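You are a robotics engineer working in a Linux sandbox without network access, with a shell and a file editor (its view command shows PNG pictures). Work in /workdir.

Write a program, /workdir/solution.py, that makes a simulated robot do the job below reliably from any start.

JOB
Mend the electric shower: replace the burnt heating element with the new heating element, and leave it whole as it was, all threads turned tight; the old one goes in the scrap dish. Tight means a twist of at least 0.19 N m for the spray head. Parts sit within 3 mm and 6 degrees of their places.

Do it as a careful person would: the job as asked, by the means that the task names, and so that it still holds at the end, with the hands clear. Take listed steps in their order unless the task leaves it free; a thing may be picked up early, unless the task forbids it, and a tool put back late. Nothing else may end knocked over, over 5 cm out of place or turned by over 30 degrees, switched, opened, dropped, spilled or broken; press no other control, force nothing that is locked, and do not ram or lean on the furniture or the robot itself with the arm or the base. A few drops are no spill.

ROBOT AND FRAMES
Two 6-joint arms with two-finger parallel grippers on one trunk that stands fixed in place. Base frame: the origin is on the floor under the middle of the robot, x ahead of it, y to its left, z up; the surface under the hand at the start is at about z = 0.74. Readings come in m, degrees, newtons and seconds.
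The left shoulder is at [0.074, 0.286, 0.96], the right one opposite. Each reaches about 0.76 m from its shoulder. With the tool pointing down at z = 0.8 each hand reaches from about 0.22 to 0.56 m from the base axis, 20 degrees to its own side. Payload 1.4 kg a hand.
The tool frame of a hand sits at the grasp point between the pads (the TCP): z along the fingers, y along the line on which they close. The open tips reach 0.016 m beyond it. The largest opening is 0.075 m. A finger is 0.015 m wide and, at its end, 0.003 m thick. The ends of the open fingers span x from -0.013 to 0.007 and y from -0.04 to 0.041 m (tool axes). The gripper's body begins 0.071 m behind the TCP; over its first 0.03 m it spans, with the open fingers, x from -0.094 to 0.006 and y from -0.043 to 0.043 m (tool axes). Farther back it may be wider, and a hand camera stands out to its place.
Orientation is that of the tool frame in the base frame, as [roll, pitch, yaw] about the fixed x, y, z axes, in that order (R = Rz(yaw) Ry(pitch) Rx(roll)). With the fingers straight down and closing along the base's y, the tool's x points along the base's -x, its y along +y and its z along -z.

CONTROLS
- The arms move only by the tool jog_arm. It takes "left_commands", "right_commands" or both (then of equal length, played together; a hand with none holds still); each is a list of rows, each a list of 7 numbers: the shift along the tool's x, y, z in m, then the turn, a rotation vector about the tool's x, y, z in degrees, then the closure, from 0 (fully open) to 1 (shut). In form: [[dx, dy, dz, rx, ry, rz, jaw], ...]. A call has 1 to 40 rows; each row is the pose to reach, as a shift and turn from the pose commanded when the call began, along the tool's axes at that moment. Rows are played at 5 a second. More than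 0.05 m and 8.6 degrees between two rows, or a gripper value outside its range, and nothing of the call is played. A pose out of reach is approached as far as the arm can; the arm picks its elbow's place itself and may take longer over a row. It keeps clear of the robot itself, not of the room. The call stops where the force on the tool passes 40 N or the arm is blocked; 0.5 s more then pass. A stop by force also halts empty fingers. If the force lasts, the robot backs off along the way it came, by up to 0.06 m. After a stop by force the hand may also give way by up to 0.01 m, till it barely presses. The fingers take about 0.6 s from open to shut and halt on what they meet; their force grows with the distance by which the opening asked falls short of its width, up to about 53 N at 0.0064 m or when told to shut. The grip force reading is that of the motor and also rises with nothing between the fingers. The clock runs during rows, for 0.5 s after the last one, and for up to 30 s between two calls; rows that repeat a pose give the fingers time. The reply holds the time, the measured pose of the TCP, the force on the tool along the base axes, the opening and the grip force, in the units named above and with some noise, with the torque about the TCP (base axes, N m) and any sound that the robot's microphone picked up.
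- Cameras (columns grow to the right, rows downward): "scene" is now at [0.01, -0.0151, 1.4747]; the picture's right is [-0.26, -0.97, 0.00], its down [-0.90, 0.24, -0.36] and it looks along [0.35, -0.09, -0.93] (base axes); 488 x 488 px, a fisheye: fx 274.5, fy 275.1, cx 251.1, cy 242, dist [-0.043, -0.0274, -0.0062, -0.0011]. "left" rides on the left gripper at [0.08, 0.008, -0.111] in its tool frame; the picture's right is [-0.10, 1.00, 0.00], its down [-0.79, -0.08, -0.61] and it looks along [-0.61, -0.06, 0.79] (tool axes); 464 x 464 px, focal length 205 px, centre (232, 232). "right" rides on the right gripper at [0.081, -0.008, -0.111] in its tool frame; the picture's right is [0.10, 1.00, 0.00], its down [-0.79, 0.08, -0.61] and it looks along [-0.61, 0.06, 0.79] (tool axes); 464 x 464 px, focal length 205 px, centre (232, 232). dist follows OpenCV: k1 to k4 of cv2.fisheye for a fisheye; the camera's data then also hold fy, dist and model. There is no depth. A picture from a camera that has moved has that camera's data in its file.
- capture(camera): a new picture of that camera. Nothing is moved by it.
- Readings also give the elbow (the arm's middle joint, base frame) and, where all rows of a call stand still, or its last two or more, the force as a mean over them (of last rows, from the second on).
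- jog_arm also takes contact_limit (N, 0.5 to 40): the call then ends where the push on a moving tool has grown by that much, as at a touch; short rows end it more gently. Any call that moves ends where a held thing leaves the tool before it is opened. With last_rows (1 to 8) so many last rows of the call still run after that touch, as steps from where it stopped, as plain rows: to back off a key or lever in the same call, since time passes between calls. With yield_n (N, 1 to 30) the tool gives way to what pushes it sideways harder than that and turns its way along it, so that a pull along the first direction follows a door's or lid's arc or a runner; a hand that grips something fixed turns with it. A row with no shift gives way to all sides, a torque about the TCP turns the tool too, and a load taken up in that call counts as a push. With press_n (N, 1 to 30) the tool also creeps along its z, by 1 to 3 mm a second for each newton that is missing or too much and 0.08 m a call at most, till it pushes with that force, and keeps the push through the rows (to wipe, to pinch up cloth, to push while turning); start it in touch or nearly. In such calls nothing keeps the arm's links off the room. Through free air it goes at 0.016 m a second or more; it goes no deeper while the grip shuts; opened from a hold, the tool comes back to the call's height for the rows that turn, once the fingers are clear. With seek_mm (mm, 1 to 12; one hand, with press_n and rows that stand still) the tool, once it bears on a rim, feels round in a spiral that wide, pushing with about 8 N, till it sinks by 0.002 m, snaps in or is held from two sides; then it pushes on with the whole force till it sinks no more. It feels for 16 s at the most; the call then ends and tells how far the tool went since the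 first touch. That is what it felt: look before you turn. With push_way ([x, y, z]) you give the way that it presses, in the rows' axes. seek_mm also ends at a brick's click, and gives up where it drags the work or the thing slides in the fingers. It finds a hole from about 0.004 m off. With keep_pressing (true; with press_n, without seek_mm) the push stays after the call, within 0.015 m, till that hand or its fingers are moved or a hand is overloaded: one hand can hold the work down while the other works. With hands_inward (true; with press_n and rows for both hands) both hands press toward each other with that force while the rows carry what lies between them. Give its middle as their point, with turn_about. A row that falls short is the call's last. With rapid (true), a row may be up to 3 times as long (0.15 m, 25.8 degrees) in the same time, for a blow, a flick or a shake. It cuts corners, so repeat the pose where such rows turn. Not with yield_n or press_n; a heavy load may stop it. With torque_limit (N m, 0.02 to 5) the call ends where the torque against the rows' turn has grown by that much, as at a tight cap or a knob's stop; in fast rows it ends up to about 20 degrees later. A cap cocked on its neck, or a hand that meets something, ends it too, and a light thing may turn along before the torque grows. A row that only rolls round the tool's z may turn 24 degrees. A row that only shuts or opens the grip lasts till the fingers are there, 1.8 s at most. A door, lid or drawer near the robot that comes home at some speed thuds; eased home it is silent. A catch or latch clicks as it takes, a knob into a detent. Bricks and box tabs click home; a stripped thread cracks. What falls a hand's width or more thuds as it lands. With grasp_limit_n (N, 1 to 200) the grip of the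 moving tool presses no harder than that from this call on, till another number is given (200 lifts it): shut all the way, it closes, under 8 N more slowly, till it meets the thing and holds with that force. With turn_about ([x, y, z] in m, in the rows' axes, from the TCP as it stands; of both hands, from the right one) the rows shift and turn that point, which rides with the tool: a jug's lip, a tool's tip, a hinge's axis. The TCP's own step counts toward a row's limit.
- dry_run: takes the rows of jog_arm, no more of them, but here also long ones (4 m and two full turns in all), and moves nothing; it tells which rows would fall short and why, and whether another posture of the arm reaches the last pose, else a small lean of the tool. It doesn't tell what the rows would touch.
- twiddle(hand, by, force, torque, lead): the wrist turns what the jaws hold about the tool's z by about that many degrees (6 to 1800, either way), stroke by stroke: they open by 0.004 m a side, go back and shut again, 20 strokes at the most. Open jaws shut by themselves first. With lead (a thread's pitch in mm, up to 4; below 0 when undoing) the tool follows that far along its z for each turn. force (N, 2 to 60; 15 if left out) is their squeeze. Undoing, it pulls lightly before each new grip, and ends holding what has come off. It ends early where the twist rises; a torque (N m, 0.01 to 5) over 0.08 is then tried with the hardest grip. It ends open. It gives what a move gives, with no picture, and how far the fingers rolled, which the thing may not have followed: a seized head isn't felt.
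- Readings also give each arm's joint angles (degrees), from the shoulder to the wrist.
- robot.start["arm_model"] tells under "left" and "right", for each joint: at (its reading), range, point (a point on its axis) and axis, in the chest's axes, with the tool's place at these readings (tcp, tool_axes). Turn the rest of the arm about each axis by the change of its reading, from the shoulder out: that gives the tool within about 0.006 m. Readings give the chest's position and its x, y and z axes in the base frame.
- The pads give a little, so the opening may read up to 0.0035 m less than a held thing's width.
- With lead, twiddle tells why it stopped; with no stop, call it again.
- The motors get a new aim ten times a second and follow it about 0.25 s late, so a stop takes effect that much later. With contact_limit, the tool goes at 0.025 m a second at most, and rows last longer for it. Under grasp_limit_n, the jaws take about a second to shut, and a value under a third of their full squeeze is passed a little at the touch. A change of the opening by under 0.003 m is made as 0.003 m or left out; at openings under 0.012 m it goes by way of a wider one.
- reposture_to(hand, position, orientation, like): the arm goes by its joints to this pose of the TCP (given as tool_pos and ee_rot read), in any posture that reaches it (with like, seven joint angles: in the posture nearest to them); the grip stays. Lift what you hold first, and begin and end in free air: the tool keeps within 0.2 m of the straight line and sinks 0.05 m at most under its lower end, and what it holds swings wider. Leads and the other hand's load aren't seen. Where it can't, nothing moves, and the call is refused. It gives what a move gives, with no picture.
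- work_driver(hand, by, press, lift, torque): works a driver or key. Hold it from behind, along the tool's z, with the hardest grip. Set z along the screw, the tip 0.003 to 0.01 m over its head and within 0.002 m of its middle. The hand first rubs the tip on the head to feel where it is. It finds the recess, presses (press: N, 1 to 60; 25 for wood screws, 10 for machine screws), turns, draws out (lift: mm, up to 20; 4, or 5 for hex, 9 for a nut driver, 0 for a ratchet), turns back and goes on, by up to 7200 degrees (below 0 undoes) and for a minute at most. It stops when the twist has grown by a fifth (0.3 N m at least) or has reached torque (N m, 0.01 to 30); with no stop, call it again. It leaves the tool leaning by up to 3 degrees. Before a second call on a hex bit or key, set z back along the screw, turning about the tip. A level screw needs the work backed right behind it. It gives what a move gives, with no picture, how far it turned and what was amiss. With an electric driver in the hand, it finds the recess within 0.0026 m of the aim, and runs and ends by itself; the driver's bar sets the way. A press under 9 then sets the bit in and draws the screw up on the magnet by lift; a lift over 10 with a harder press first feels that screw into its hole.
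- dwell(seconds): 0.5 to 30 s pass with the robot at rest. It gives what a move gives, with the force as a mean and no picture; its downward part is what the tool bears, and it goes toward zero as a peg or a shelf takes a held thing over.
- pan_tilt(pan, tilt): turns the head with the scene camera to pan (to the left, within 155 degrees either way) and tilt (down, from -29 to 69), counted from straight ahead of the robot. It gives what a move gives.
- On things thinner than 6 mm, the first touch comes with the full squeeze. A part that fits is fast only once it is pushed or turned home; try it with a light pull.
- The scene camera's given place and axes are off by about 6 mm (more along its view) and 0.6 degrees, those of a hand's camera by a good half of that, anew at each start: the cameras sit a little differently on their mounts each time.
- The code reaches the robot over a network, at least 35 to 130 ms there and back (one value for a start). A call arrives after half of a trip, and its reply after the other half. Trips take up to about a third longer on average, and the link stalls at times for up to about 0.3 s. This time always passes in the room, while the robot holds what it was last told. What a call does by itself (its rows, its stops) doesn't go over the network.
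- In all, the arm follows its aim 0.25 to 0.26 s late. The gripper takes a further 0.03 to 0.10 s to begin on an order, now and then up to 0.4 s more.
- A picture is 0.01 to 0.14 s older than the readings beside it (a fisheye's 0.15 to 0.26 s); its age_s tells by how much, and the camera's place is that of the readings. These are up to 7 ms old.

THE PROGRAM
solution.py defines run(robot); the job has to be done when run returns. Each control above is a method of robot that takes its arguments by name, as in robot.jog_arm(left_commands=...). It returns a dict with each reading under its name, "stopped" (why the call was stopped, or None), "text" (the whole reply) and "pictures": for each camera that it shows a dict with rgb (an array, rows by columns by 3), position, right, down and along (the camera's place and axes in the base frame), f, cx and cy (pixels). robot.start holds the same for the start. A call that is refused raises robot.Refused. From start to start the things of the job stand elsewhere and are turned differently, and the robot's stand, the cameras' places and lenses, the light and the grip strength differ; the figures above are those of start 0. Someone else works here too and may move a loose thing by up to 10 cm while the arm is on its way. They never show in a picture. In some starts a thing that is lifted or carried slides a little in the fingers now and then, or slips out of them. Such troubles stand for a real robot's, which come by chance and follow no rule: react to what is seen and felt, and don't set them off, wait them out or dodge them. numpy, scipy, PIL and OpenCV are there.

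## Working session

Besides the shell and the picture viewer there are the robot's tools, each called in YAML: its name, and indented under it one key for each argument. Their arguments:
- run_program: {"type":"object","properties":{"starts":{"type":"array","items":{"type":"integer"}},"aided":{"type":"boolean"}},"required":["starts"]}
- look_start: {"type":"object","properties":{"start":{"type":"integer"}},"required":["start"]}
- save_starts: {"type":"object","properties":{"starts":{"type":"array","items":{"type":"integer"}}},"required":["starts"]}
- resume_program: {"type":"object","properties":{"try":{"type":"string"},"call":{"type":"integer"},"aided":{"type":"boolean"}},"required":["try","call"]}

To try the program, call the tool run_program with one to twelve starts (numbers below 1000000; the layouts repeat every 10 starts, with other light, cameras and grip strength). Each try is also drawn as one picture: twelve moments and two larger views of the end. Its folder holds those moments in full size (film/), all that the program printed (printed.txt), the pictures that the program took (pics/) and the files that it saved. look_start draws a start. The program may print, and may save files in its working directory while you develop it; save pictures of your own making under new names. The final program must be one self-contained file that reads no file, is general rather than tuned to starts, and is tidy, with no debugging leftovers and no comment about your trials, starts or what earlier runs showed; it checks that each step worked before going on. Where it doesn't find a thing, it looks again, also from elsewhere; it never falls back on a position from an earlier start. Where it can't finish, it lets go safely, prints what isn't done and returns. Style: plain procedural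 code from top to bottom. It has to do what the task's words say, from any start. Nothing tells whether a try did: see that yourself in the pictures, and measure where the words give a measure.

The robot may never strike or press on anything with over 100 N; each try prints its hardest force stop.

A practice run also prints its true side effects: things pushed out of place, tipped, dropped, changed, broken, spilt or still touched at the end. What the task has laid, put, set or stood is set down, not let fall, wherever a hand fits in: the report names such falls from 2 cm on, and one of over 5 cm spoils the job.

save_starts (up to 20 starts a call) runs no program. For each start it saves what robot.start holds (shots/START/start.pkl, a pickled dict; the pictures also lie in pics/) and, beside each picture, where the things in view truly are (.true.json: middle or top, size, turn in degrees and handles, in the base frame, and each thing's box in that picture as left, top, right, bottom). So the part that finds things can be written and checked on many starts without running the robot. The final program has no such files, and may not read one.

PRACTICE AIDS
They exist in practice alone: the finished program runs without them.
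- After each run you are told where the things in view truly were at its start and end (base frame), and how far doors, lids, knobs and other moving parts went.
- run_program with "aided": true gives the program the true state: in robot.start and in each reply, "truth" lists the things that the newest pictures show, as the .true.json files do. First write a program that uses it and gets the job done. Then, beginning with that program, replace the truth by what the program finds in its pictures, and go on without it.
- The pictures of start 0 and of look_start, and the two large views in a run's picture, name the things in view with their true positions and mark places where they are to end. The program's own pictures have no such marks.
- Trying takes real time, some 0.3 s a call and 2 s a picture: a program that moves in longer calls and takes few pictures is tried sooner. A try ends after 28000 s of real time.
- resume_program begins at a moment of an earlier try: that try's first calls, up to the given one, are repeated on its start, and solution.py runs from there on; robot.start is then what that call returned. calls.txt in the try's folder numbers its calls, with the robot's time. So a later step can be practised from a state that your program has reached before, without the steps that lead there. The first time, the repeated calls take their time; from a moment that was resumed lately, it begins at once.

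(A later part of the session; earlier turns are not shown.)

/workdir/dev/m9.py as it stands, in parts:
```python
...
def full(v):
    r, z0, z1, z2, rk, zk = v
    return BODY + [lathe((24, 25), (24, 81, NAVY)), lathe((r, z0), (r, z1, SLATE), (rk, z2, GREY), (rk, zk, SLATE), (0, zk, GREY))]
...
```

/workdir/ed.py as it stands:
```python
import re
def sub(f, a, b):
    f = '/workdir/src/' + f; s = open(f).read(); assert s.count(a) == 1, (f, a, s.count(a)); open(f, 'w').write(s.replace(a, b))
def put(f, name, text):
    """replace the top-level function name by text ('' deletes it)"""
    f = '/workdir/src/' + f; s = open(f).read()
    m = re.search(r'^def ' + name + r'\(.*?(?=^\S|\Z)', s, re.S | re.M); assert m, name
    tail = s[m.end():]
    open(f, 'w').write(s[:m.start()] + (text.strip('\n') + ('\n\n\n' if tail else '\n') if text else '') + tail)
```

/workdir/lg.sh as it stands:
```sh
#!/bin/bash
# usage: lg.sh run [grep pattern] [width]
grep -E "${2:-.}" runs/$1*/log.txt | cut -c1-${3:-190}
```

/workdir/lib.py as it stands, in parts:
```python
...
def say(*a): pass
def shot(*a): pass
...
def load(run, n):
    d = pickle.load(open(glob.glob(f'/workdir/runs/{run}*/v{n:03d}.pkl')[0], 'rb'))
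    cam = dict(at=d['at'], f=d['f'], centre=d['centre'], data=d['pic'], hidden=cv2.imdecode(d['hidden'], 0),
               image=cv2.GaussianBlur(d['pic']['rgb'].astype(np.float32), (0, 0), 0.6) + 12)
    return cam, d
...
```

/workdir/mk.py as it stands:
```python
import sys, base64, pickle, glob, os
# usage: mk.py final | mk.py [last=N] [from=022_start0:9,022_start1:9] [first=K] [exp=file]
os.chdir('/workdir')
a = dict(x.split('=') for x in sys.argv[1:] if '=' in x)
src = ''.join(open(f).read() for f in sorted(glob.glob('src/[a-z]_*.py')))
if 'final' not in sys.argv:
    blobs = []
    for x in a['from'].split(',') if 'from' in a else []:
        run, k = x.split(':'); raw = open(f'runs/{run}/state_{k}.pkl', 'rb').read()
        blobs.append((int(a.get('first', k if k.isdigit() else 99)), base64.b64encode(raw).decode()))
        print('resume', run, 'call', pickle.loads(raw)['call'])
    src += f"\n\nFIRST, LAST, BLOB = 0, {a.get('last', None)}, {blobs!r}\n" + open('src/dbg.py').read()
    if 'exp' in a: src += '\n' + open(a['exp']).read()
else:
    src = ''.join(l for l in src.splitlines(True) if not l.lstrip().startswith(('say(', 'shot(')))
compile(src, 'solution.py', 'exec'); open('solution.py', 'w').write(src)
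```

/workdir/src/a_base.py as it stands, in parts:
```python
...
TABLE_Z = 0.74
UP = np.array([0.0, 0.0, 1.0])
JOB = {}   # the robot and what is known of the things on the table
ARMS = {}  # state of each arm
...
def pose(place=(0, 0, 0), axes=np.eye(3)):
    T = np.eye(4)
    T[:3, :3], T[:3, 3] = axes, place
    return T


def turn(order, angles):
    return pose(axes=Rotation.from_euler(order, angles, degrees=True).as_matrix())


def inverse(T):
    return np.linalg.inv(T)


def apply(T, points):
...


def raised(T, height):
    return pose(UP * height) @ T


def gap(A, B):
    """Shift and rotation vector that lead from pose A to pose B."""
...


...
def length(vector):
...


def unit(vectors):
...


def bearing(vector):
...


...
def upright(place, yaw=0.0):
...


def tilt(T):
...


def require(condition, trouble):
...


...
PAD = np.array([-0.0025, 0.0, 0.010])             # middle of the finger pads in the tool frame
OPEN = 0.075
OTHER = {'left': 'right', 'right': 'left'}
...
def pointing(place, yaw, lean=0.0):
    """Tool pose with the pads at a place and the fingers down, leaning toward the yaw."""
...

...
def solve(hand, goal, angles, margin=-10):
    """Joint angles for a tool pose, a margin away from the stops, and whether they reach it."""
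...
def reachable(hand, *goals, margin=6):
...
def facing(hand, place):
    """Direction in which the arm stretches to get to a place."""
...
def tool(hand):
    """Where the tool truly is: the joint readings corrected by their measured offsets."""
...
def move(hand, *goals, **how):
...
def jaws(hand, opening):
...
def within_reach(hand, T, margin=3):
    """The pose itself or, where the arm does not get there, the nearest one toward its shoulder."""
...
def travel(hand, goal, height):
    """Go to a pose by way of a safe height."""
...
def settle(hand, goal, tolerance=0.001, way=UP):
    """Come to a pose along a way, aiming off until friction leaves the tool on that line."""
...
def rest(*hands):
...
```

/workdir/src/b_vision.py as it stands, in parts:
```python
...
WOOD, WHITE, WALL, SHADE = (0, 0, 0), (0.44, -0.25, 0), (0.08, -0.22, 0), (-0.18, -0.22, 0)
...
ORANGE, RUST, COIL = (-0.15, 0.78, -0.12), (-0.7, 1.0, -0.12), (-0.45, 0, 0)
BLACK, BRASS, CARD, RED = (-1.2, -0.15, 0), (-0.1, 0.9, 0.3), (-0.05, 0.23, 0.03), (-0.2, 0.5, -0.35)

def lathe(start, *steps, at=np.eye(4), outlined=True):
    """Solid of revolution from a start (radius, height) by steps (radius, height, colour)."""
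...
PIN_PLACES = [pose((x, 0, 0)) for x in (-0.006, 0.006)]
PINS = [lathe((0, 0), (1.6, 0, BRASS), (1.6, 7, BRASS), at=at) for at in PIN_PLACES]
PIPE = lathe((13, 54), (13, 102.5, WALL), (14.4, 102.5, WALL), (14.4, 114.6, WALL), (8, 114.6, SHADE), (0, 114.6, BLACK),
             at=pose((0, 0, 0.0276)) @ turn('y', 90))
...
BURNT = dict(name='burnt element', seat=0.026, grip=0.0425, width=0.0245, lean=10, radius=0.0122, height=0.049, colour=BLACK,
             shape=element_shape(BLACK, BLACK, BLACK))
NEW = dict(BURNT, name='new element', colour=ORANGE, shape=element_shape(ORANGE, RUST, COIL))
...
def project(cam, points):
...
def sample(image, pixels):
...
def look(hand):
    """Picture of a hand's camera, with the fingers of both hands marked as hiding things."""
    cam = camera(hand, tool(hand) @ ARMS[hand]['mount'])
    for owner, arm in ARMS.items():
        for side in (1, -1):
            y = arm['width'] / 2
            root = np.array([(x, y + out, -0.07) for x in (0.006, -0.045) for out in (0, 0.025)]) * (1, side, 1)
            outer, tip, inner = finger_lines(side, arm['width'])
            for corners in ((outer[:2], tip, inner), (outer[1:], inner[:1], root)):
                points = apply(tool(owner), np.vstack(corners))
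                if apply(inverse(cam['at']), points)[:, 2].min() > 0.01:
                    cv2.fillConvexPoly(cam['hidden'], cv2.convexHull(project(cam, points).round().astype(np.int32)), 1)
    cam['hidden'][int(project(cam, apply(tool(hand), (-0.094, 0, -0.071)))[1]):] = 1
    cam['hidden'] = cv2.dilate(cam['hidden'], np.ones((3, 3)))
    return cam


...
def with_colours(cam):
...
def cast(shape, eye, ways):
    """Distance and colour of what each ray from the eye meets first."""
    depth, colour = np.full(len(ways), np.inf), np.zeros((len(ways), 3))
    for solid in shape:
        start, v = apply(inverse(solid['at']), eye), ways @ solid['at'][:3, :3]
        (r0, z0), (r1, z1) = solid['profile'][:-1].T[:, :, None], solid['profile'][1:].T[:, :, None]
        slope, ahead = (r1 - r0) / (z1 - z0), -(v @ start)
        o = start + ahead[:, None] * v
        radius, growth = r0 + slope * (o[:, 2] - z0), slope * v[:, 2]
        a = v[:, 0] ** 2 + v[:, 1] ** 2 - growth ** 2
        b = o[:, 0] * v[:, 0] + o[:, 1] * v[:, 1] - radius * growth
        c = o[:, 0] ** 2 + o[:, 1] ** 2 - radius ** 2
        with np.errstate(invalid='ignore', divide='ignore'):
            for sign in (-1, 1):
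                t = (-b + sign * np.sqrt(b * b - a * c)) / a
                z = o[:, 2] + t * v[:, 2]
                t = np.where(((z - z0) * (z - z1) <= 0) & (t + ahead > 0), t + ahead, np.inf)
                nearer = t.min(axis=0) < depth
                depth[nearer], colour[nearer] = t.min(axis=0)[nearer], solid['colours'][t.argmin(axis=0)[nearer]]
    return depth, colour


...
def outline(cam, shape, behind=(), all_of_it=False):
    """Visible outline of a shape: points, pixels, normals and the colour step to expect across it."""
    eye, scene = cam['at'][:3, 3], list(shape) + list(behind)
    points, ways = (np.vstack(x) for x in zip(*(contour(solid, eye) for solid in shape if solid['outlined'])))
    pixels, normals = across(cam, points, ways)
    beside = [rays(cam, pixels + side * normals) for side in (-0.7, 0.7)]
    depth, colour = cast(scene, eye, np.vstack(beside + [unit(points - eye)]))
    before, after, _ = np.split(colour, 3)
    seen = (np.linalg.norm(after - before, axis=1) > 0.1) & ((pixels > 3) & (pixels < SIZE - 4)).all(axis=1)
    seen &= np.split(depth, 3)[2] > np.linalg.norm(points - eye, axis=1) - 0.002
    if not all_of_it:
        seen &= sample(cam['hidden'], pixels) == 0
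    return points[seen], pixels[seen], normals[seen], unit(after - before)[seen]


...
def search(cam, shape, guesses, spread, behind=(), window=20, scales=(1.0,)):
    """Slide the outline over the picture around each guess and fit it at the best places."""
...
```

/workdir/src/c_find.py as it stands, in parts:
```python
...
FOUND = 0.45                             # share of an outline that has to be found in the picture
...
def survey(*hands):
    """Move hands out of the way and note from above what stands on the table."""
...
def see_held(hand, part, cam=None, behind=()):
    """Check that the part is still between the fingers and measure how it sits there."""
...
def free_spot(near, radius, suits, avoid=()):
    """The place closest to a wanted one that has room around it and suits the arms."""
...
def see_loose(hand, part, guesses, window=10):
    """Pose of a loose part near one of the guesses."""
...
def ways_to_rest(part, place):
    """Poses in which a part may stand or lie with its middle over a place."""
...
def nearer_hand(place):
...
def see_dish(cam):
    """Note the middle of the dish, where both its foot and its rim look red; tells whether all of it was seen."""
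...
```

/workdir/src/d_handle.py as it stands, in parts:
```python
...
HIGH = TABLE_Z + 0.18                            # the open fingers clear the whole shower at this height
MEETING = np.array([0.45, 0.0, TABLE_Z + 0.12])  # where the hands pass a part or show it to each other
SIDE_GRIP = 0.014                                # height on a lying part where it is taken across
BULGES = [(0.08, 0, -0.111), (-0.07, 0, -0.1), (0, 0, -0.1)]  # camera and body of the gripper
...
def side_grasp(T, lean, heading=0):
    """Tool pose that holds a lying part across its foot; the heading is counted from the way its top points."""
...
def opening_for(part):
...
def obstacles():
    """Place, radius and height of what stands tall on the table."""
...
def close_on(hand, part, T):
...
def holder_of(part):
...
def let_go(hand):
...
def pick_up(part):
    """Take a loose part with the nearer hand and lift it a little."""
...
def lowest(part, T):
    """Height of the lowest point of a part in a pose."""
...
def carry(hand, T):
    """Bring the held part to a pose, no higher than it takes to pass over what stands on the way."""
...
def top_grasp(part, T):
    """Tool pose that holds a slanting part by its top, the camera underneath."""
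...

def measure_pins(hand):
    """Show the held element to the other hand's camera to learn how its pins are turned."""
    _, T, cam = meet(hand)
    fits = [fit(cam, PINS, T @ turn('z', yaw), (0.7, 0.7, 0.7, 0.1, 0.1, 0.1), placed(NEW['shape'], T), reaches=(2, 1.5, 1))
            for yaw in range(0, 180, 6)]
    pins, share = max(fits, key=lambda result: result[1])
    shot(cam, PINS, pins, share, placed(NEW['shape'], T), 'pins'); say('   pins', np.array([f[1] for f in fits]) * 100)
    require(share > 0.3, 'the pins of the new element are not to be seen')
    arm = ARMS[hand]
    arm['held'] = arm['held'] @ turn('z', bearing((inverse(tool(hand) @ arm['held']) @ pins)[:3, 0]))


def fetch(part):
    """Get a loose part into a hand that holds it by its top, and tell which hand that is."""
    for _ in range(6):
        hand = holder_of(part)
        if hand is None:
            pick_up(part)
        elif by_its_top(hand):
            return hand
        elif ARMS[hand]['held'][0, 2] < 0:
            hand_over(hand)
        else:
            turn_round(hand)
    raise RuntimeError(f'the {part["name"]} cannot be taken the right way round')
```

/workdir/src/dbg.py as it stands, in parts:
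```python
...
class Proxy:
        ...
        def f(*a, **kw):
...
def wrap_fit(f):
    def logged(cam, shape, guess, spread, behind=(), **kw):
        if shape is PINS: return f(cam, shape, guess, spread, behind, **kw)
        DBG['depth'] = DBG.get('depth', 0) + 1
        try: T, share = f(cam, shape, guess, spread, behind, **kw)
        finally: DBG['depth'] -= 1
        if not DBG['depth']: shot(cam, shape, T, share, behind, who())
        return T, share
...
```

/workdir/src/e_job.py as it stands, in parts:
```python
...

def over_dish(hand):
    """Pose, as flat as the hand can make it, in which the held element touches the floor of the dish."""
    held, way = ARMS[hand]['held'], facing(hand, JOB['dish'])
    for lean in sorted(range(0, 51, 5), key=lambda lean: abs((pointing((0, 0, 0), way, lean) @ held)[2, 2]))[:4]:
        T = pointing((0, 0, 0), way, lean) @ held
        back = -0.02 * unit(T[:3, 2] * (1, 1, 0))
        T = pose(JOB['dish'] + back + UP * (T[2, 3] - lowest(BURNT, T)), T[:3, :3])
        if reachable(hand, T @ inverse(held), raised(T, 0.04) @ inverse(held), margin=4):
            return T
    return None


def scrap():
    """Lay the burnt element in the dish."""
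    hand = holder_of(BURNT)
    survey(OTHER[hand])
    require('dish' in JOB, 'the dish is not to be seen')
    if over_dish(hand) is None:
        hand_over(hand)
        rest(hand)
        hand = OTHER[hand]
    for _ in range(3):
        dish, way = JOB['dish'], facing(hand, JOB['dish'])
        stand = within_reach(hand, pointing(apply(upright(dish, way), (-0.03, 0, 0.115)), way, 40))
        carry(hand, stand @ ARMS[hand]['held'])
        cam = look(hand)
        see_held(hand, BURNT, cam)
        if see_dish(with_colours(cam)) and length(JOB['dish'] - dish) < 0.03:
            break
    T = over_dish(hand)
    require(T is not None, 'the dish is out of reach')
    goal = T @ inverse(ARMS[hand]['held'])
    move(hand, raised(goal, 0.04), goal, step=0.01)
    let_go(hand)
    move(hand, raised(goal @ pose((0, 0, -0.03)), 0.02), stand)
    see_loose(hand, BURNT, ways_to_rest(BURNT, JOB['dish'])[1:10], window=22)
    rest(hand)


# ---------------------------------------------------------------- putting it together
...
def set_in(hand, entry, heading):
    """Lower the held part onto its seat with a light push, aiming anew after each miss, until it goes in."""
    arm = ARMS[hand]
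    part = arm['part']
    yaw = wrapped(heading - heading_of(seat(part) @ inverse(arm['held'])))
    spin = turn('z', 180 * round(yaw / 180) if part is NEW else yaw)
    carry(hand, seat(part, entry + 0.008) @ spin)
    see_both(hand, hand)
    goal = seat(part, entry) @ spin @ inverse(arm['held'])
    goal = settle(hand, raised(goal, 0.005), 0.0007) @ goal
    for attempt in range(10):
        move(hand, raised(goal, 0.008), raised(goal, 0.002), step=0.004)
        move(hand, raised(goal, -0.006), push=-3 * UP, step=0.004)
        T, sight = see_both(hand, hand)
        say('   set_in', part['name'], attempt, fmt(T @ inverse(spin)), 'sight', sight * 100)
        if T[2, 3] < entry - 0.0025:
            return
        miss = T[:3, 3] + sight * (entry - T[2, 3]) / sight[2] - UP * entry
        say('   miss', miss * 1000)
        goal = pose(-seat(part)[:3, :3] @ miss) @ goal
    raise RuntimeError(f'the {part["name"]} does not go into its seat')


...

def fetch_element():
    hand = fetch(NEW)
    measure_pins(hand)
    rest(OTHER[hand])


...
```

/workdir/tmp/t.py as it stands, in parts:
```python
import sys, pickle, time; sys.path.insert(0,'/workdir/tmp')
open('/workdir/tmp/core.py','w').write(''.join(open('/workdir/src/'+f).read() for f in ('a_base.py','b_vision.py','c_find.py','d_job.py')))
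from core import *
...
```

View /workdir/tmp/m.png

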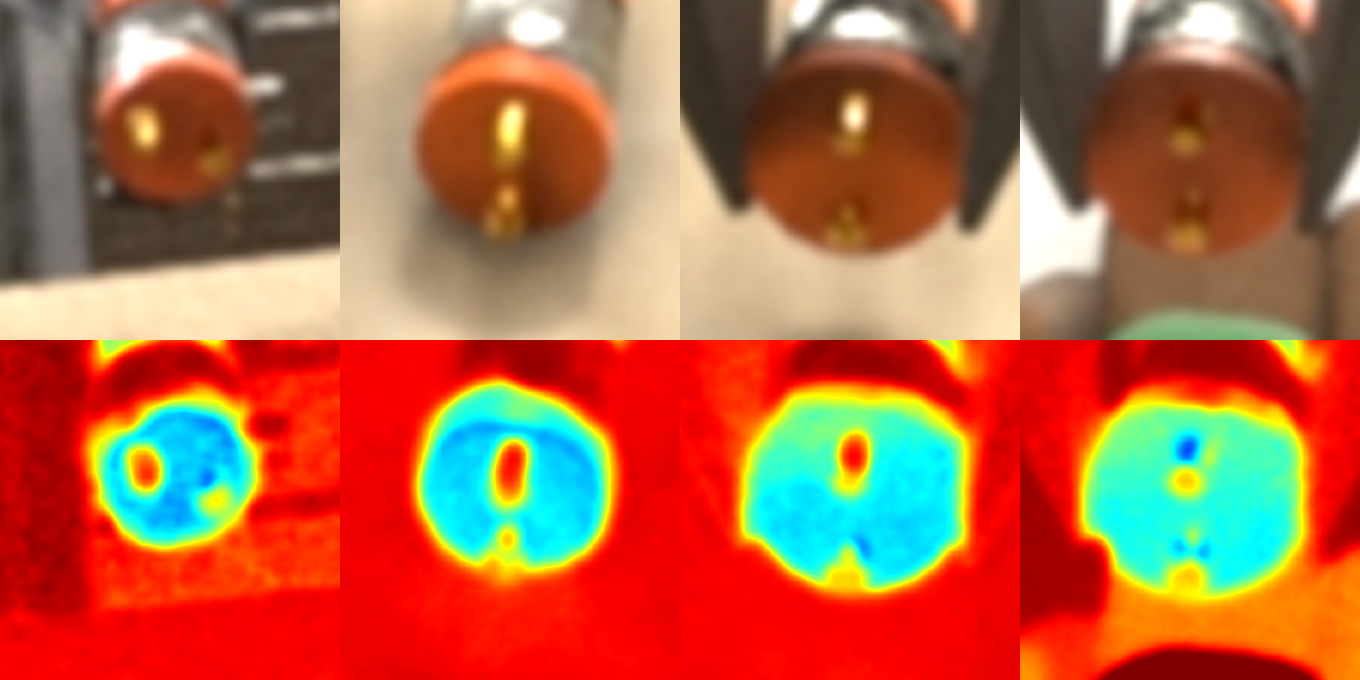

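```bash
cd /workdir && python3 - <<'E'
from ed import *
sub('b_vision.py', "BLACK, BRASS, CARD, RED = (-1.2, -0.15, 0), (-0.1, 0.9, 0.3), (-0.05, 0.23, 0.03), (-0.2, 0.5, -0.35)",
 "BLACK, BRASS, ROOM = (-1.2, -0.15, 0), (-0.1, 0.9, 0.3), (np.nan, -0.22, 0)  # the room may be light or dark")
sub('b_vision.py', """    depth, colour = np.full(len(ways), np.inf), np.zeros((len(ways), 3))
""", """    depth = np.full(len(ways), np.inf)
    colour = np.where(ways[:, 2:] < (TABLE_Z - eye[2]) / np.hypot(0.55, TABLE_Z - eye[2]), WOOD, ROOM)
""")
sub('b_vision.py', """    before, after, _ = np.split(colour, 3)
    seen = (np.linalg.norm(after - before, axis=1) > 0.1) & """, """    before, after, _ = np.split(colour, 3)
    steps = np.nan_to_num(after - before)
    seen = (np.linalg.norm(steps, axis=1) > 0.1) & """)
sub('b_vision.py', "normals[seen], unit(after - before)[seen]", "normals[seen], unit(steps)[seen]")
sub('b_vision.py', """    for owner, arm in ARMS.items():
        for side in (1, -1):
""", """    for owner, arm in ARMS.items():
        for side in (1, -1) if owner == hand or arm['part'] is None else ():
""")
sub('b_vision.py', "PINS = [lathe((0, 0), (1.6, 0, BRASS), (1.6, 7, BRASS), at=at) for at in PIN_PLACES]\n", "")
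sub('dbg.py', "        if shape is PINS: return f(cam, shape, guess, spread, behind, **kw)\n", "")
put('d_handle.py', 'meeting', '')
put('d_handle.py', 'meet', '')
put('d_handle.py', 'hand_over', '''
def see_offered(hand, giver):
    """Pose of the part in the other hand as this hand's camera sees it, and the picture."""
    arm, cam = ARMS[giver], look(hand)
    T, share = search(cam, arm['part']['shape'], [tool(giver) @ arm['held']], (6, 6, 6, 1, 1, 1), window=16)
    require(share > FOUND, f'the {hand} hand does not see the {arm["part"]["name"]}')
    return T, cam


def hand_over(giver):
    """Pass a part that is held across to the other hand, which takes it by its top."""
    taker, part, held = OTHER[giver], ARMS[giver]['part'], ARMS[giver]['held']
    offered = pose(MEETING) @ turn('yz', (60, TOWARD[taker])) @ pose(-UP * SIDE_GRIP)
    carry(giver, side_grasp(offered, np.degrees(np.arcsin(held[2, 2]))) @ held)
    jaws(taker, opening_for(part))
    travel(taker, top_grasp(part, see_held(giver, part)) @ pose((0, 0, -0.035)), HIGH - 0.04)
    T, _ = see_offered(taker, giver)
    goal = top_grasp(part, T)
    move(taker, settle(taker, goal @ pose((0, 0, -0.016)), way=-goal[:3, 2]) @ goal)
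    close_on(taker, part, T)
    let_go(giver)
    move(giver, ARMS[giver]['aim'] @ pose((0, 0, -0.06)))
    say('   held before', gap(np.eye(4), ARMS[taker]['held'] @ pose(UP * part['grip']))[:3] * 1000)
    see_held(taker, part)
    say('   held after', gap(np.eye(4), ARMS[taker]['held'] @ pose(UP * part['grip']))[:3] * 1000)
''')
put('d_handle.py', 'measure_pins', '''
def measure_pins(hand):
    """Point the held element's foot at the other hand's camera to learn how its pins are turned."""
    arm, other = ARMS[hand], OTHER[hand]
    shown = pose(MEETING + UP * 0.05) @ turn('yz', (75, TOWARD[hand]))
    carry(hand, top_grasp(NEW, shown) @ arm['held'])
    shown = see_held(hand, NEW)
    spot = ARMS[other]['mount'][:3, 3] + (-0.018, 0, 0.078)
    stand = pointing(shown[:3, 3], bearing(shown[:3, 2]), 167 - tilt(shown)) @ pose(PAD - spot)
    jaws(other, OPEN)
    move(other, stand @ pose((0, 0, -0.06)), stand)
    T, cam = see_offered(other, hand)
    brass = cv2.GaussianBlur(np.log(cam['image'][..., 1] / cam['image'][..., 0]), (0, 0), 3)
    yaws = np.arange(0, 180, 0.5)
    tips = np.array([[(T @ turn('z', yaw) @ pin @ pose(UP * 0.002))[:3, 3] for pin in PIN_PLACES] for yaw in yaws])
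    glow = sample(brass, project(cam, tips))
    best = glow.sum(axis=1).argmax()
    say('   pins', yaws[best], glow[best] * 100, np.median(glow) * 100)
    shot(cam, [lathe((0, 0), (1.6, 0, BRASS), (1.6, 0.1, BRASS), at=at) for at in PIN_PLACES], T @ turn('z', yaws[best]), 0, [], 'pins')
    require(glow[best].min() - np.median(glow) > 0.04, 'the pins of the new element are not to be seen')
    arm['held'] = arm['held'] @ turn('z', bearing((inverse(shown) @ T)[:3, 0]) + yaws[best])
    move(other, stand @ pose((0, 0, -0.06)))
    rest(other)
''')
sub('d_handle.py', "SIDE_GRIP = 0.014 ", "TOWARD = {'left': 90, 'right': -90}              # headings from there to the arms' sides\nSIDE_GRIP = 0.014 ")
put('e_job.py', 'fetch_element', '''
def fetch_element():
    measure_pins(fetch(NEW))
''')
sub('e_job.py', "if T[2, 3] < entry - 0.0025:", "if T[2, 3] < entry - 0.004:")
put('e_job.py', 'over_dish', '''
def laid_at(hand, place):
    """Pose, as flat as the hand can make it, in which the held element touches down to lie at a place."""
    held, way = ARMS[hand]['held'], facing(hand, place)
    for lean in sorted(range(0, 51, 5), key=lambda lean: abs((pointing(place, way, lean) @ held)[2, 2]))[:4]:
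        T = pointing(place, way, lean) @ held
        T = pose(place - 0.02 * unit(T[:3, 2] * (1, 1, 0)) + UP * (T[2, 3] - lowest(BURNT, T)), T[:3, :3])
        if reachable(hand, T @ inverse(held), raised(T, 0.04) @ inverse(held), margin=4):
            return T
    return None


def lay(hand, place):
    T = laid_at(hand, place)
    require(T is not None, 'the place for the burnt element is out of reach')
    carry(hand, raised(T, 0.04))
    goal = T @ inverse(ARMS[hand]['held'])
    move(hand, goal, step=0.01)
    let_go(hand)
    move(hand, raised(goal @ pose((0, 0, -0.03)), 0.02), within_reach(hand, raised(goal @ pose((0, 0, -0.03)), 0.06)))
    return see_loose(hand, BURNT, ways_to_rest(BURNT, place)[1:10], window=22)
''')
put('e_job.py', 'scrap', '''
def scrap():
    """Lay the burnt element in the dish; if that is too far for the hand that has it, the other one takes over."""
    if holder_of(BURNT) is None:
        pick_up(BURNT)
    hand = holder_of(BURNT)
    survey(OTHER[hand])
    require('dish' in JOB, 'the dish is not to be seen')
    if laid_at(hand, JOB['dish']) is None:
        def suits(place):
            return nearer_hand(place - UP * 0) != hand and abs(place[1] - 0.03) > 0.03 and laid_at(hand, place) is not None

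        JOB['places'][BURNT['name']] = lay(hand, free_spot(MEETING, 0.06, suits, [(place, 0.08) for place, _, _ in obstacles()]))
        rest(hand)
        pick_up(BURNT)
        hand = holder_of(BURNT)
    for _ in range(3):
        dish, way = JOB['dish'], facing(hand, JOB['dish'])
        carry(hand, within_reach(hand, pointing(apply(upright(dish, way), (-0.03, 0, 0.115)), way, 40)) @ ARMS[hand]['held'])
        cam = look(hand)
        see_held(hand, BURNT, cam)
        if see_dish(with_colours(cam)) and length(JOB['dish'] - dish) < 0.03:
            break
    T = lay(hand, JOB['dish'])
    require(length(apply(T, UP * BURNT['height'] / 2)[:2] - JOB['dish'][:2]) < 0.05, 'the burnt element is not in the dish')
    rest(hand)
''')
sub('e_job.py', "place - UP * 0)", "place)")
E
python3 - <<'E'
from lib import *
s=pickle.load(open('runs/022_start0/state_9.pkl','rb')); JOB.update(s['job']); ARMS.update(s['arms'])
for hand in OTHER:
  for t in (80,75,70):
    other=OTHER[hand]
    shown = pose(MEETING + UP * 0.05) @ turn('yz', (t, TOWARD[hand]))
    spot = ARMS[other]['mount'][:3, 3] + (-0.018, 0, 0.078)
    stand = pointing(shown[:3, 3], bearing(shown[:3, 2]), 167 - tilt(shown)) @ pose(PAD - spot)
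    for h,T in ((hand,top_grasp(NEW,shown)),(other,stand),(other,stand@pose((0,0,-0.06)))):
        q,ok=solve(h,T,np.radians([facing(h,T[:3,3]),10,100,50,90,0]))
        print(hand,t,h,np.degrees(q),ok,(T@ARMS[h]['mount'])[:3,3]*1000)
for run,n in (('023',5),('024',5)):
    cam,d=load(run,n); cam['hidden'][:]=0
    g=load(run,n-1)[1]['T']
    T,sh=search(cam,NEW['shape'],[g],(6,6,6,1,1,1),window=16)
    print(sh,gap(g,T)[:3]*1000)
E
```

```text
left 80 left [ 11.8  38.1 121.6 -69.7  11.9  -0. ] True [458.3 165.2 829.1]
left 80 right [ 24.7  29.5 112.5 -44.8  24.8  -6.5] True [450.  -78.8 896.1]
left 80 right [ 16.8  24.9 117.8 -42.4  17.1  -9.8] True [ 450.  -138.8  899.2]
left 75 left [ 12.5  30.9 118.9 -37.8  13.5 -21.4] True [458.3 171.6 843.8]
left 75 right [ 23.5  32.7 115.1 -62.8  23.5   4.6] True [450.  -77.3 889.3]
left 75 right [ 15.5  30.5 120.8 -68.7  15.6   7.2] True [ 450.  -137.3  887.2]
left 70 left [ 13.5  27.5 113.8 -14.2  16.8 -35.9] True [458.3 176.7 859. ]
left 70 right [ 22.4  37.3 115.9 -81.1  23.4  16.5] True [450.  -75.2 882.6]
left 70 right [ 14.4  38.3 120.2 -94.8  16.   25.4] True [ 450.  -134.8  875.3]
right 80 right [ 11.9  38.1 121.5 -69.6  11.8  -0. ] True [ 456.8 -166.1  833. ]
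right 80 left [ 24.6  28.6 112.8 -44.2  24.8  -6.5] True [450.   78.8 896.1]
right 80 left [ 16.8  24.1 118.  -41.8  17.1  -9.9] True [450.  138.8 899.2]
right 75 right [ 12.6  30.9 118.8 -37.8  13.5 -21.4] True [ 456.8 -172.2  847.8]
right 75 left [ 23.4  31.8 115.5 -62.3  23.5   4.6] True [450.   77.3 889.3]
right 75 left [ 15.4  29.5 121.2 -68.2  15.5   7.2] True [450.  137.3 887.2]
right 70 right [ 13.5  27.5 113.7 -14.2  16.7 -35.9] True [ 456.8 -177.   863. ]
right 70 left [ 22.3  36.4 116.4 -80.7  23.3  16.5] True [450.   75.2 882.6]
right 70 left [ 14.2  37.4 120.7 -94.7  15.8  25.6] True [450.  134.8 875.3]
0.4998706886856352 [ 0.8  3.5 -1.3]
0.6443712246377059 [ 4.8 -2.2 -4.9]
```

```bash
cd /workdir && sed -i "s/turn('yz', (75, TOWARD\[hand\]))/turn('yz', (78, TOWARD[hand]))/" src/d_handle.py && python3 mk.py from=022_start0:9,022_start1:9,022_start6:8
```

```text
resume 022_start0 call 154
resume 022_start1 call 166
resume 022_start6 call 155
```

resume_program:
  try: "022_start0"
  call: 154
  aided: true

```text
start 0: the program ran to its end; ended at 257 s after 16 calls; force stops 0; side effects: wj element is still touched; picture: runs/025_start0/film.png
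truly, at the start (base frame, m): electric shower middle [0.537, -0.132, 0.77], turned -80.0 degrees; new heating element middle [0.512, -0.335, 0.771], turned -67.0 degrees; spray head middle [0.54, -0.15, 0.822], turned -80.0 degrees; scrap dish top [0.483, 0.173, 0.744], turned -76.0 degrees; card holder middle [0.512, -0.335, 0.747], turned -67.0 degrees; scrap dish middle [0.483, 0.173, 0.752], turned -76.0 degrees
truly, at the end (base frame, m): electric shower middle [0.373, -0.027, 0.77], turned -66.0 degrees; baffle plate middle [0.311, -0.407, 0.752], turned -113.0 degrees; new heating element middle [0.459, -0.035, 0.915], turned 6.0 degrees; heating chamber middle [0.271, -0.113, 0.768], turned -54.0 degrees; spray head middle [0.28, -0.255, 0.776], turned -29.0 degrees; burnt heating element middle [0.491, 0.185, 0.757], turned -43.0 degrees; scrap dish top [0.483, 0.173, 0.744], turned -76.0 degrees; scrap dish middle [0.483, 0.173, 0.752], turned -76.0 degrees; card holder middle [0.509, -0.335, 0.747], turned -67.0 degrees; leaflet middle [0.805, -0.071, 0.873], turned -96.0 degrees
Traceback (most recent call last):
  File "solution.py", line 1203, in fetch_element
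    measure_pins(fetch(NEW))
    ~~~~~~~~~~~~^^^^^^^^^^^^
  File "solution.py", line 893, in measure_pins
    T, cam = see_offered(other, hand)
             ~~~~~~~~~~~^^^^^^^^^^^^^
  File "solution.py", line 861, in see_offered
    require(share > FOUND, f'the {hand} hand does not see the {arm["part"]["name"]}')
    ~~~~~~~^^^^^^^^^^^^^^^^^^^^^^^^^^^^^^^^^^^^^^^^^^^^^^^^^^^^^^^^^^^^^^^^^^^^^^^^^^
  File "solution.py", line 79, in require
    raise RuntimeError(trouble)
RuntimeError: the left hand does not see the new element
```

resume_program:
  try: "022_start1"
  call: 166
  aided: true

```text
start 1: the program ran to its end; ended at 384 s after 113 calls; force stops 0; side effects: none; picture: runs/026_start1/film.png
truly, at the start (base frame, m): electric shower middle [0.499, -0.131, 0.77], turned -97.0 degrees; new heating element middle [0.526, -0.285, 0.752], turned -91.0 degrees; spray head middle [0.497, -0.148, 0.822], turned -97.0 degrees; scrap dish top [0.508, 0.172, 0.744], turned -88.0 degrees; card holder middle [0.457, -0.311, 0.747], turned -88.0 degrees; scrap dish middle [0.508, 0.172, 0.752], turned -88.0 degrees
truly, at the end (base frame, m): electric shower middle [0.377, -0.021, 0.77], turned -63.0 degrees; baffle plate middle [0.386, -0.036, 0.828], turned -50.0 degrees; new heating element middle [0.385, -0.037, 0.791], turned -61.0 degrees; heating chamber middle [0.385, -0.037, 0.793], turned -49.0 degrees; spray head middle [0.307, -0.174, 0.776], turned -29.0 degrees; burnt heating element middle [0.516, 0.181, 0.757], turned -45.0 degrees; scrap dish top [0.508, 0.172, 0.744], turned -88.0 degrees; scrap dish middle [0.508, 0.172, 0.752], turned -88.0 degrees; card holder middle [0.457, -0.311, 0.747], turned -88.0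 degrees; leaflet middle [0.805, -0.145, 0.873], turned -96.0 degrees
truly, parts that move: kitchen light switch slides from 0 (shut) to 4 (open) mm: -0 at the start, -0 to -0 on the way, -0 at the end
```

```bash
cd /workdir && ./lg.sh 026 "^v|pins \[|pins [0-9]|set_in [nhb]|miss|held [ab]|pushed|push_home [lr]|heard" 165 | grep -v see_both/see_shower; ./lg.sh 026 "^==" 900 | grep -o "^== [0-9]*\|spray hea [^y]*"; python3 vs.py 025 -2 026 5-9,11,13
```

```text
v1 fetch/pick_up/locate share 0.59 [ 508.1 -311.4  750.1] yaw-98.0 tilt[ 2.3 57.2]
v2 fetch/pick_up/see_loose share 0.76 [ 505.5 -310.4  748.6] yaw-99.1 tilt[ 1.5 57.3]
v3 fetch/pick_up/see_held share 0.72 [ 501.  -309.5  776.8] yaw-128.8 tilt[ 1.8 57.3]
v4 fetch/hand_over/see_held share 0.70 [452.1 -14.5 853.5] yaw90.4 tilt[ 0.7 49.7]
v5 fetch/hand_over/see_offered share 0.61 [456.9 -16.5 848.7] yaw90.8 tilt[ 0.3 49.6]
   held before [-0.2 -1.3 10.9]
v6 fetch/hand_over/see_held share 0.58 [457.6 -19.6 848.8] yaw92.1 tilt[ 0.8 48.8]
   held after [-2.2  0.6 13.3]
v7 fetch_element/measure_pins/see_held share 0.62 [452.3  -4.8 912.4] yaw104.9 tilt[ 1.  55.9]
v8 fetch_element/measure_pins/see_offered share 0.73 [442.3  -1.5 917.3] yaw104.6 tilt[ 0.9 55.9]
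   pins 176.0 [-50.6 -47.1] -71.28649
v9 pins share 0.00 [442.3  -1.5 917.3] yaw-93.0 tilt[ 0.9 55.9]
v11 set_in/see_both/see_held share 0.55 [374.7 -42.6 783.5] yaw-71.4 tilt[1.4 0.6]
v13 set_in/see_both/see_held share 0.59 [371.  -41.1 779.7] yaw-63.7 tilt[ 1.7 -1. ]
   set_in new element 0 [-0.5  0.7  8.6] yaw-0.2 tilt[-0.8 -1.3] sight [-56.    3.5 -82.8]
   miss [-1.6  0.8  0. ]
v15 set_in/see_both/see_held share 0.67 [370.7 -38.  773.8] yaw-63.6 tilt[ 1.2 -0.5]
   set_in new element 1 [1.8 0.2 3. ] yaw-0.1 tilt[-0.3 -0.6] sight [-55.7   2.6 -83. ]
   miss [4.5 0.  0. ]
v17 set_in/see_both/see_held share 0.59 [374.3 -42.8 779.8] yaw-63.7 tilt[ 1.  -1.2]
   set_in new element 2 [-3.6 -1.5  8.5] yaw-0.1 tilt[-0.7 -0.4] sight [-56.2   2.6 -82.7]
   miss [-4.6 -1.5  0. ]
v19 set_in/see_both/see_held share 0.68 [370.1 -38.8 773.9] yaw-63.9 tilt[ 1.  -0.7]
   set_in new element 3 [1.7 0.2 2.8] yaw-0.3 tilt[-0.4 -0.3] sight [-55.5   2.6 -83.2]
  #218 t311 fit_element/push_home l n2 p[380.4 -28.3 830.1] lag[ 9.2 -9.3 25.5][-2.2 -2.7 -0.1] F[3.3, -2.8, 9.0] T[-0.02, 0.02, -0.07] w0.0233 
  #219 t312 fit_element/push_home l n2 p[380.4 -27.9 828.9] lag[ 16.5 -15.1  39. ][-3.7 -4.5 -0.1] F[1.1, 0.2, 12.3] T[-0.09, 0.0, -0.03] w0.0233 
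  #220 t313 fit_element/push_home l n2 p[380.3 -27.8 827.4] lag[ 24.2 -21.7  51.8][-5.3 -6.3 -0.2] F[0.4, 0.0, 17.7] T[-0.1, -0.04, 0.02] w0.0233 heard: snap
  #221 t315 fit_element/push_home l n7 p[381.4 -27.8 830. ] lag[-0.8  0.4 -1.2][0.2 0.3 0. ] F[-1.9, 2.1, -1.7] T[0.01, -0.04, 0.0] w0.0233 
v21 push_home/see_both/see_held share 0.68 [370.5 -38.5 773.7] yaw-63.7 tilt[ 1.  -0.8]
   pushed [1.7 0.3 1.9] yaw179.7 tilt[-0.5 -0.6]
v22 fit_element/leave_seated/see_shower share 0.69 [371.3 -38.6 746.9] yaw116.6 tilt[ 0.1 -0.9]
v23 fetch/pick_up/see_loose share 0.80 [ 265.6 -107.8  737.4] yaw133.2 tilt[ 0.6 -0.3]
v24 fetch/pick_up/see_held share 0.78 [ 263.7 -111.1  771.2] yaw133.1 tilt[ 0.7 -0. ]
v26 set_in/see_both/see_held share 0.73 [372.5 -36.9 787.4] yaw129.8 tilt[ 0.8 -1.6]
v28 set_in/see_both/see_held share 0.70 [366.1 -36.7 768.3] yaw130.9 tilt[ 0.1 -0.5]
   set_in heating chamber 0 [-1.   1.3  3. ] yaw-0.3 tilt[-0.1 -0.2] sight [ 16.6 -52.6 -83.4]
   miss [-1.6  3.2  0. ]
v30 set_in/see_both/see_held share 0.73 [369.8 -33.8 768. ] yaw130.7 tilt[-0.  -0.6]
   set_in heating chamber 1 [ 0.3 -3.7  2.7] yaw-0.3 tilt[-0.1  0.1] sight [ 16.5 -53.1 -83.1]
   miss [-0.3 -1.5  0. ]
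v32 set_in/see_both/see_held share 0.76 [367.3 -34.6 764.2] yaw130.7 tilt[-0.  -0.4]
   set_in heating chamber 2 [ 1.1 -1.  -1.7] yaw-0.3 tilt[-0.  -0.2] sight [ 16.4 -52.6 -83.5]
  #250 t350 fit_chamber/push_home r n2 p[379.5 -24.4 818.3] lag[ 8.7  7.7 19.7][ 2.1 -2.1 -0.1] F[0.8, 0.4, 6.6] T[0.05, 0.02, -0.02] w0.049 
  #251 t351 fit_chamber/push_home r n2 p[379.5 -24.6 816.7] lag[15.5 13.1 30.4][ 3.6 -3.5 -0. ] F[-1.4, -0.6, 12.2] T[0.1, 0.04, -0.05] w0.049 
  #252 t352 fit_chamber/push_home r n2 p[378.1 -23.6 815.8] lag[21.1 20.  41.3][ 4.8 -5.1  0.2] F[1.2, 0.6, 17.9] T[0.0, 0.1, 0.03] w0.049 
  #253 t353 fit_chamber/push_home r n2 p[378.  -24.1 813.9] lag[28.4 25.7 50.8][ 6.2 -6.3  0. ] F[0.1, -0.9, 19.6] T[0.43, 0.26, 0.08] w0.049 heard: snap
  #254 t355 fit_chamber/push_home r n8 p[380.2 -24.6 819. ] lag[-0.7 -0.9 -1.9][ 0.2  0.7 -0. ] F[-1.1, -0.2, -2.6] T[0.06, 0.0, -0.01] w0.049 
v34 push_home/see_both/see_held share 0.79 [367.6 -34.8 764.3] yaw130.7 tilt[ 0.4 -0.9]
   pushed [ 1.2 -1.  -3. ] yaw13.0 tilt[-0.9 -0.3]
v35 fit_chamber/leave_seated/see_shower share 0.66 [368.2 -36.  741.8] yaw117.6 tilt[-0.  -0.5]
v36 fetch/pick_up/see_loose share 0.71 [ 300.9 -402.6  738. ] yaw67.2 tilt[ 0.4 -0. ]
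v37 fetch/pick_up/see_held share 0.61 [ 299.1 -401.7  770.7] yaw67.2 tilt[ 1.1 -0.1]
v39 set_in/see_both/see_held share 0.68 [368.7 -38.6 830.6] yaw129.7 tilt[-0.4 -1.3]
v41 set_in/see_both/see_held share 0.71 [366.8 -37.4 815.3] yaw130.6 tilt[0.6 0.2]
   set_in baffle plate 0 [ 0.2  0.9 -0.7] yaw0.5 tilt[ 0.3 -0.9] sight [ 18.8 -58.1 -79.2]
v42 fit_baffle/leave_seated/see_shower share 0.64 [368.4 -37.1 741.7] yaw117.2 tilt[ 0.6 -0.5]
== 9
== 10
spray hea [0.293, -0.248, 0.776] 
== 11
spray hea [0.293, -0.248, 0.776] 
== 12
spray hea [0.293, -0.248, 0.776] 
== 13
spray hea [0.307, -0.174, 0.776] 
```

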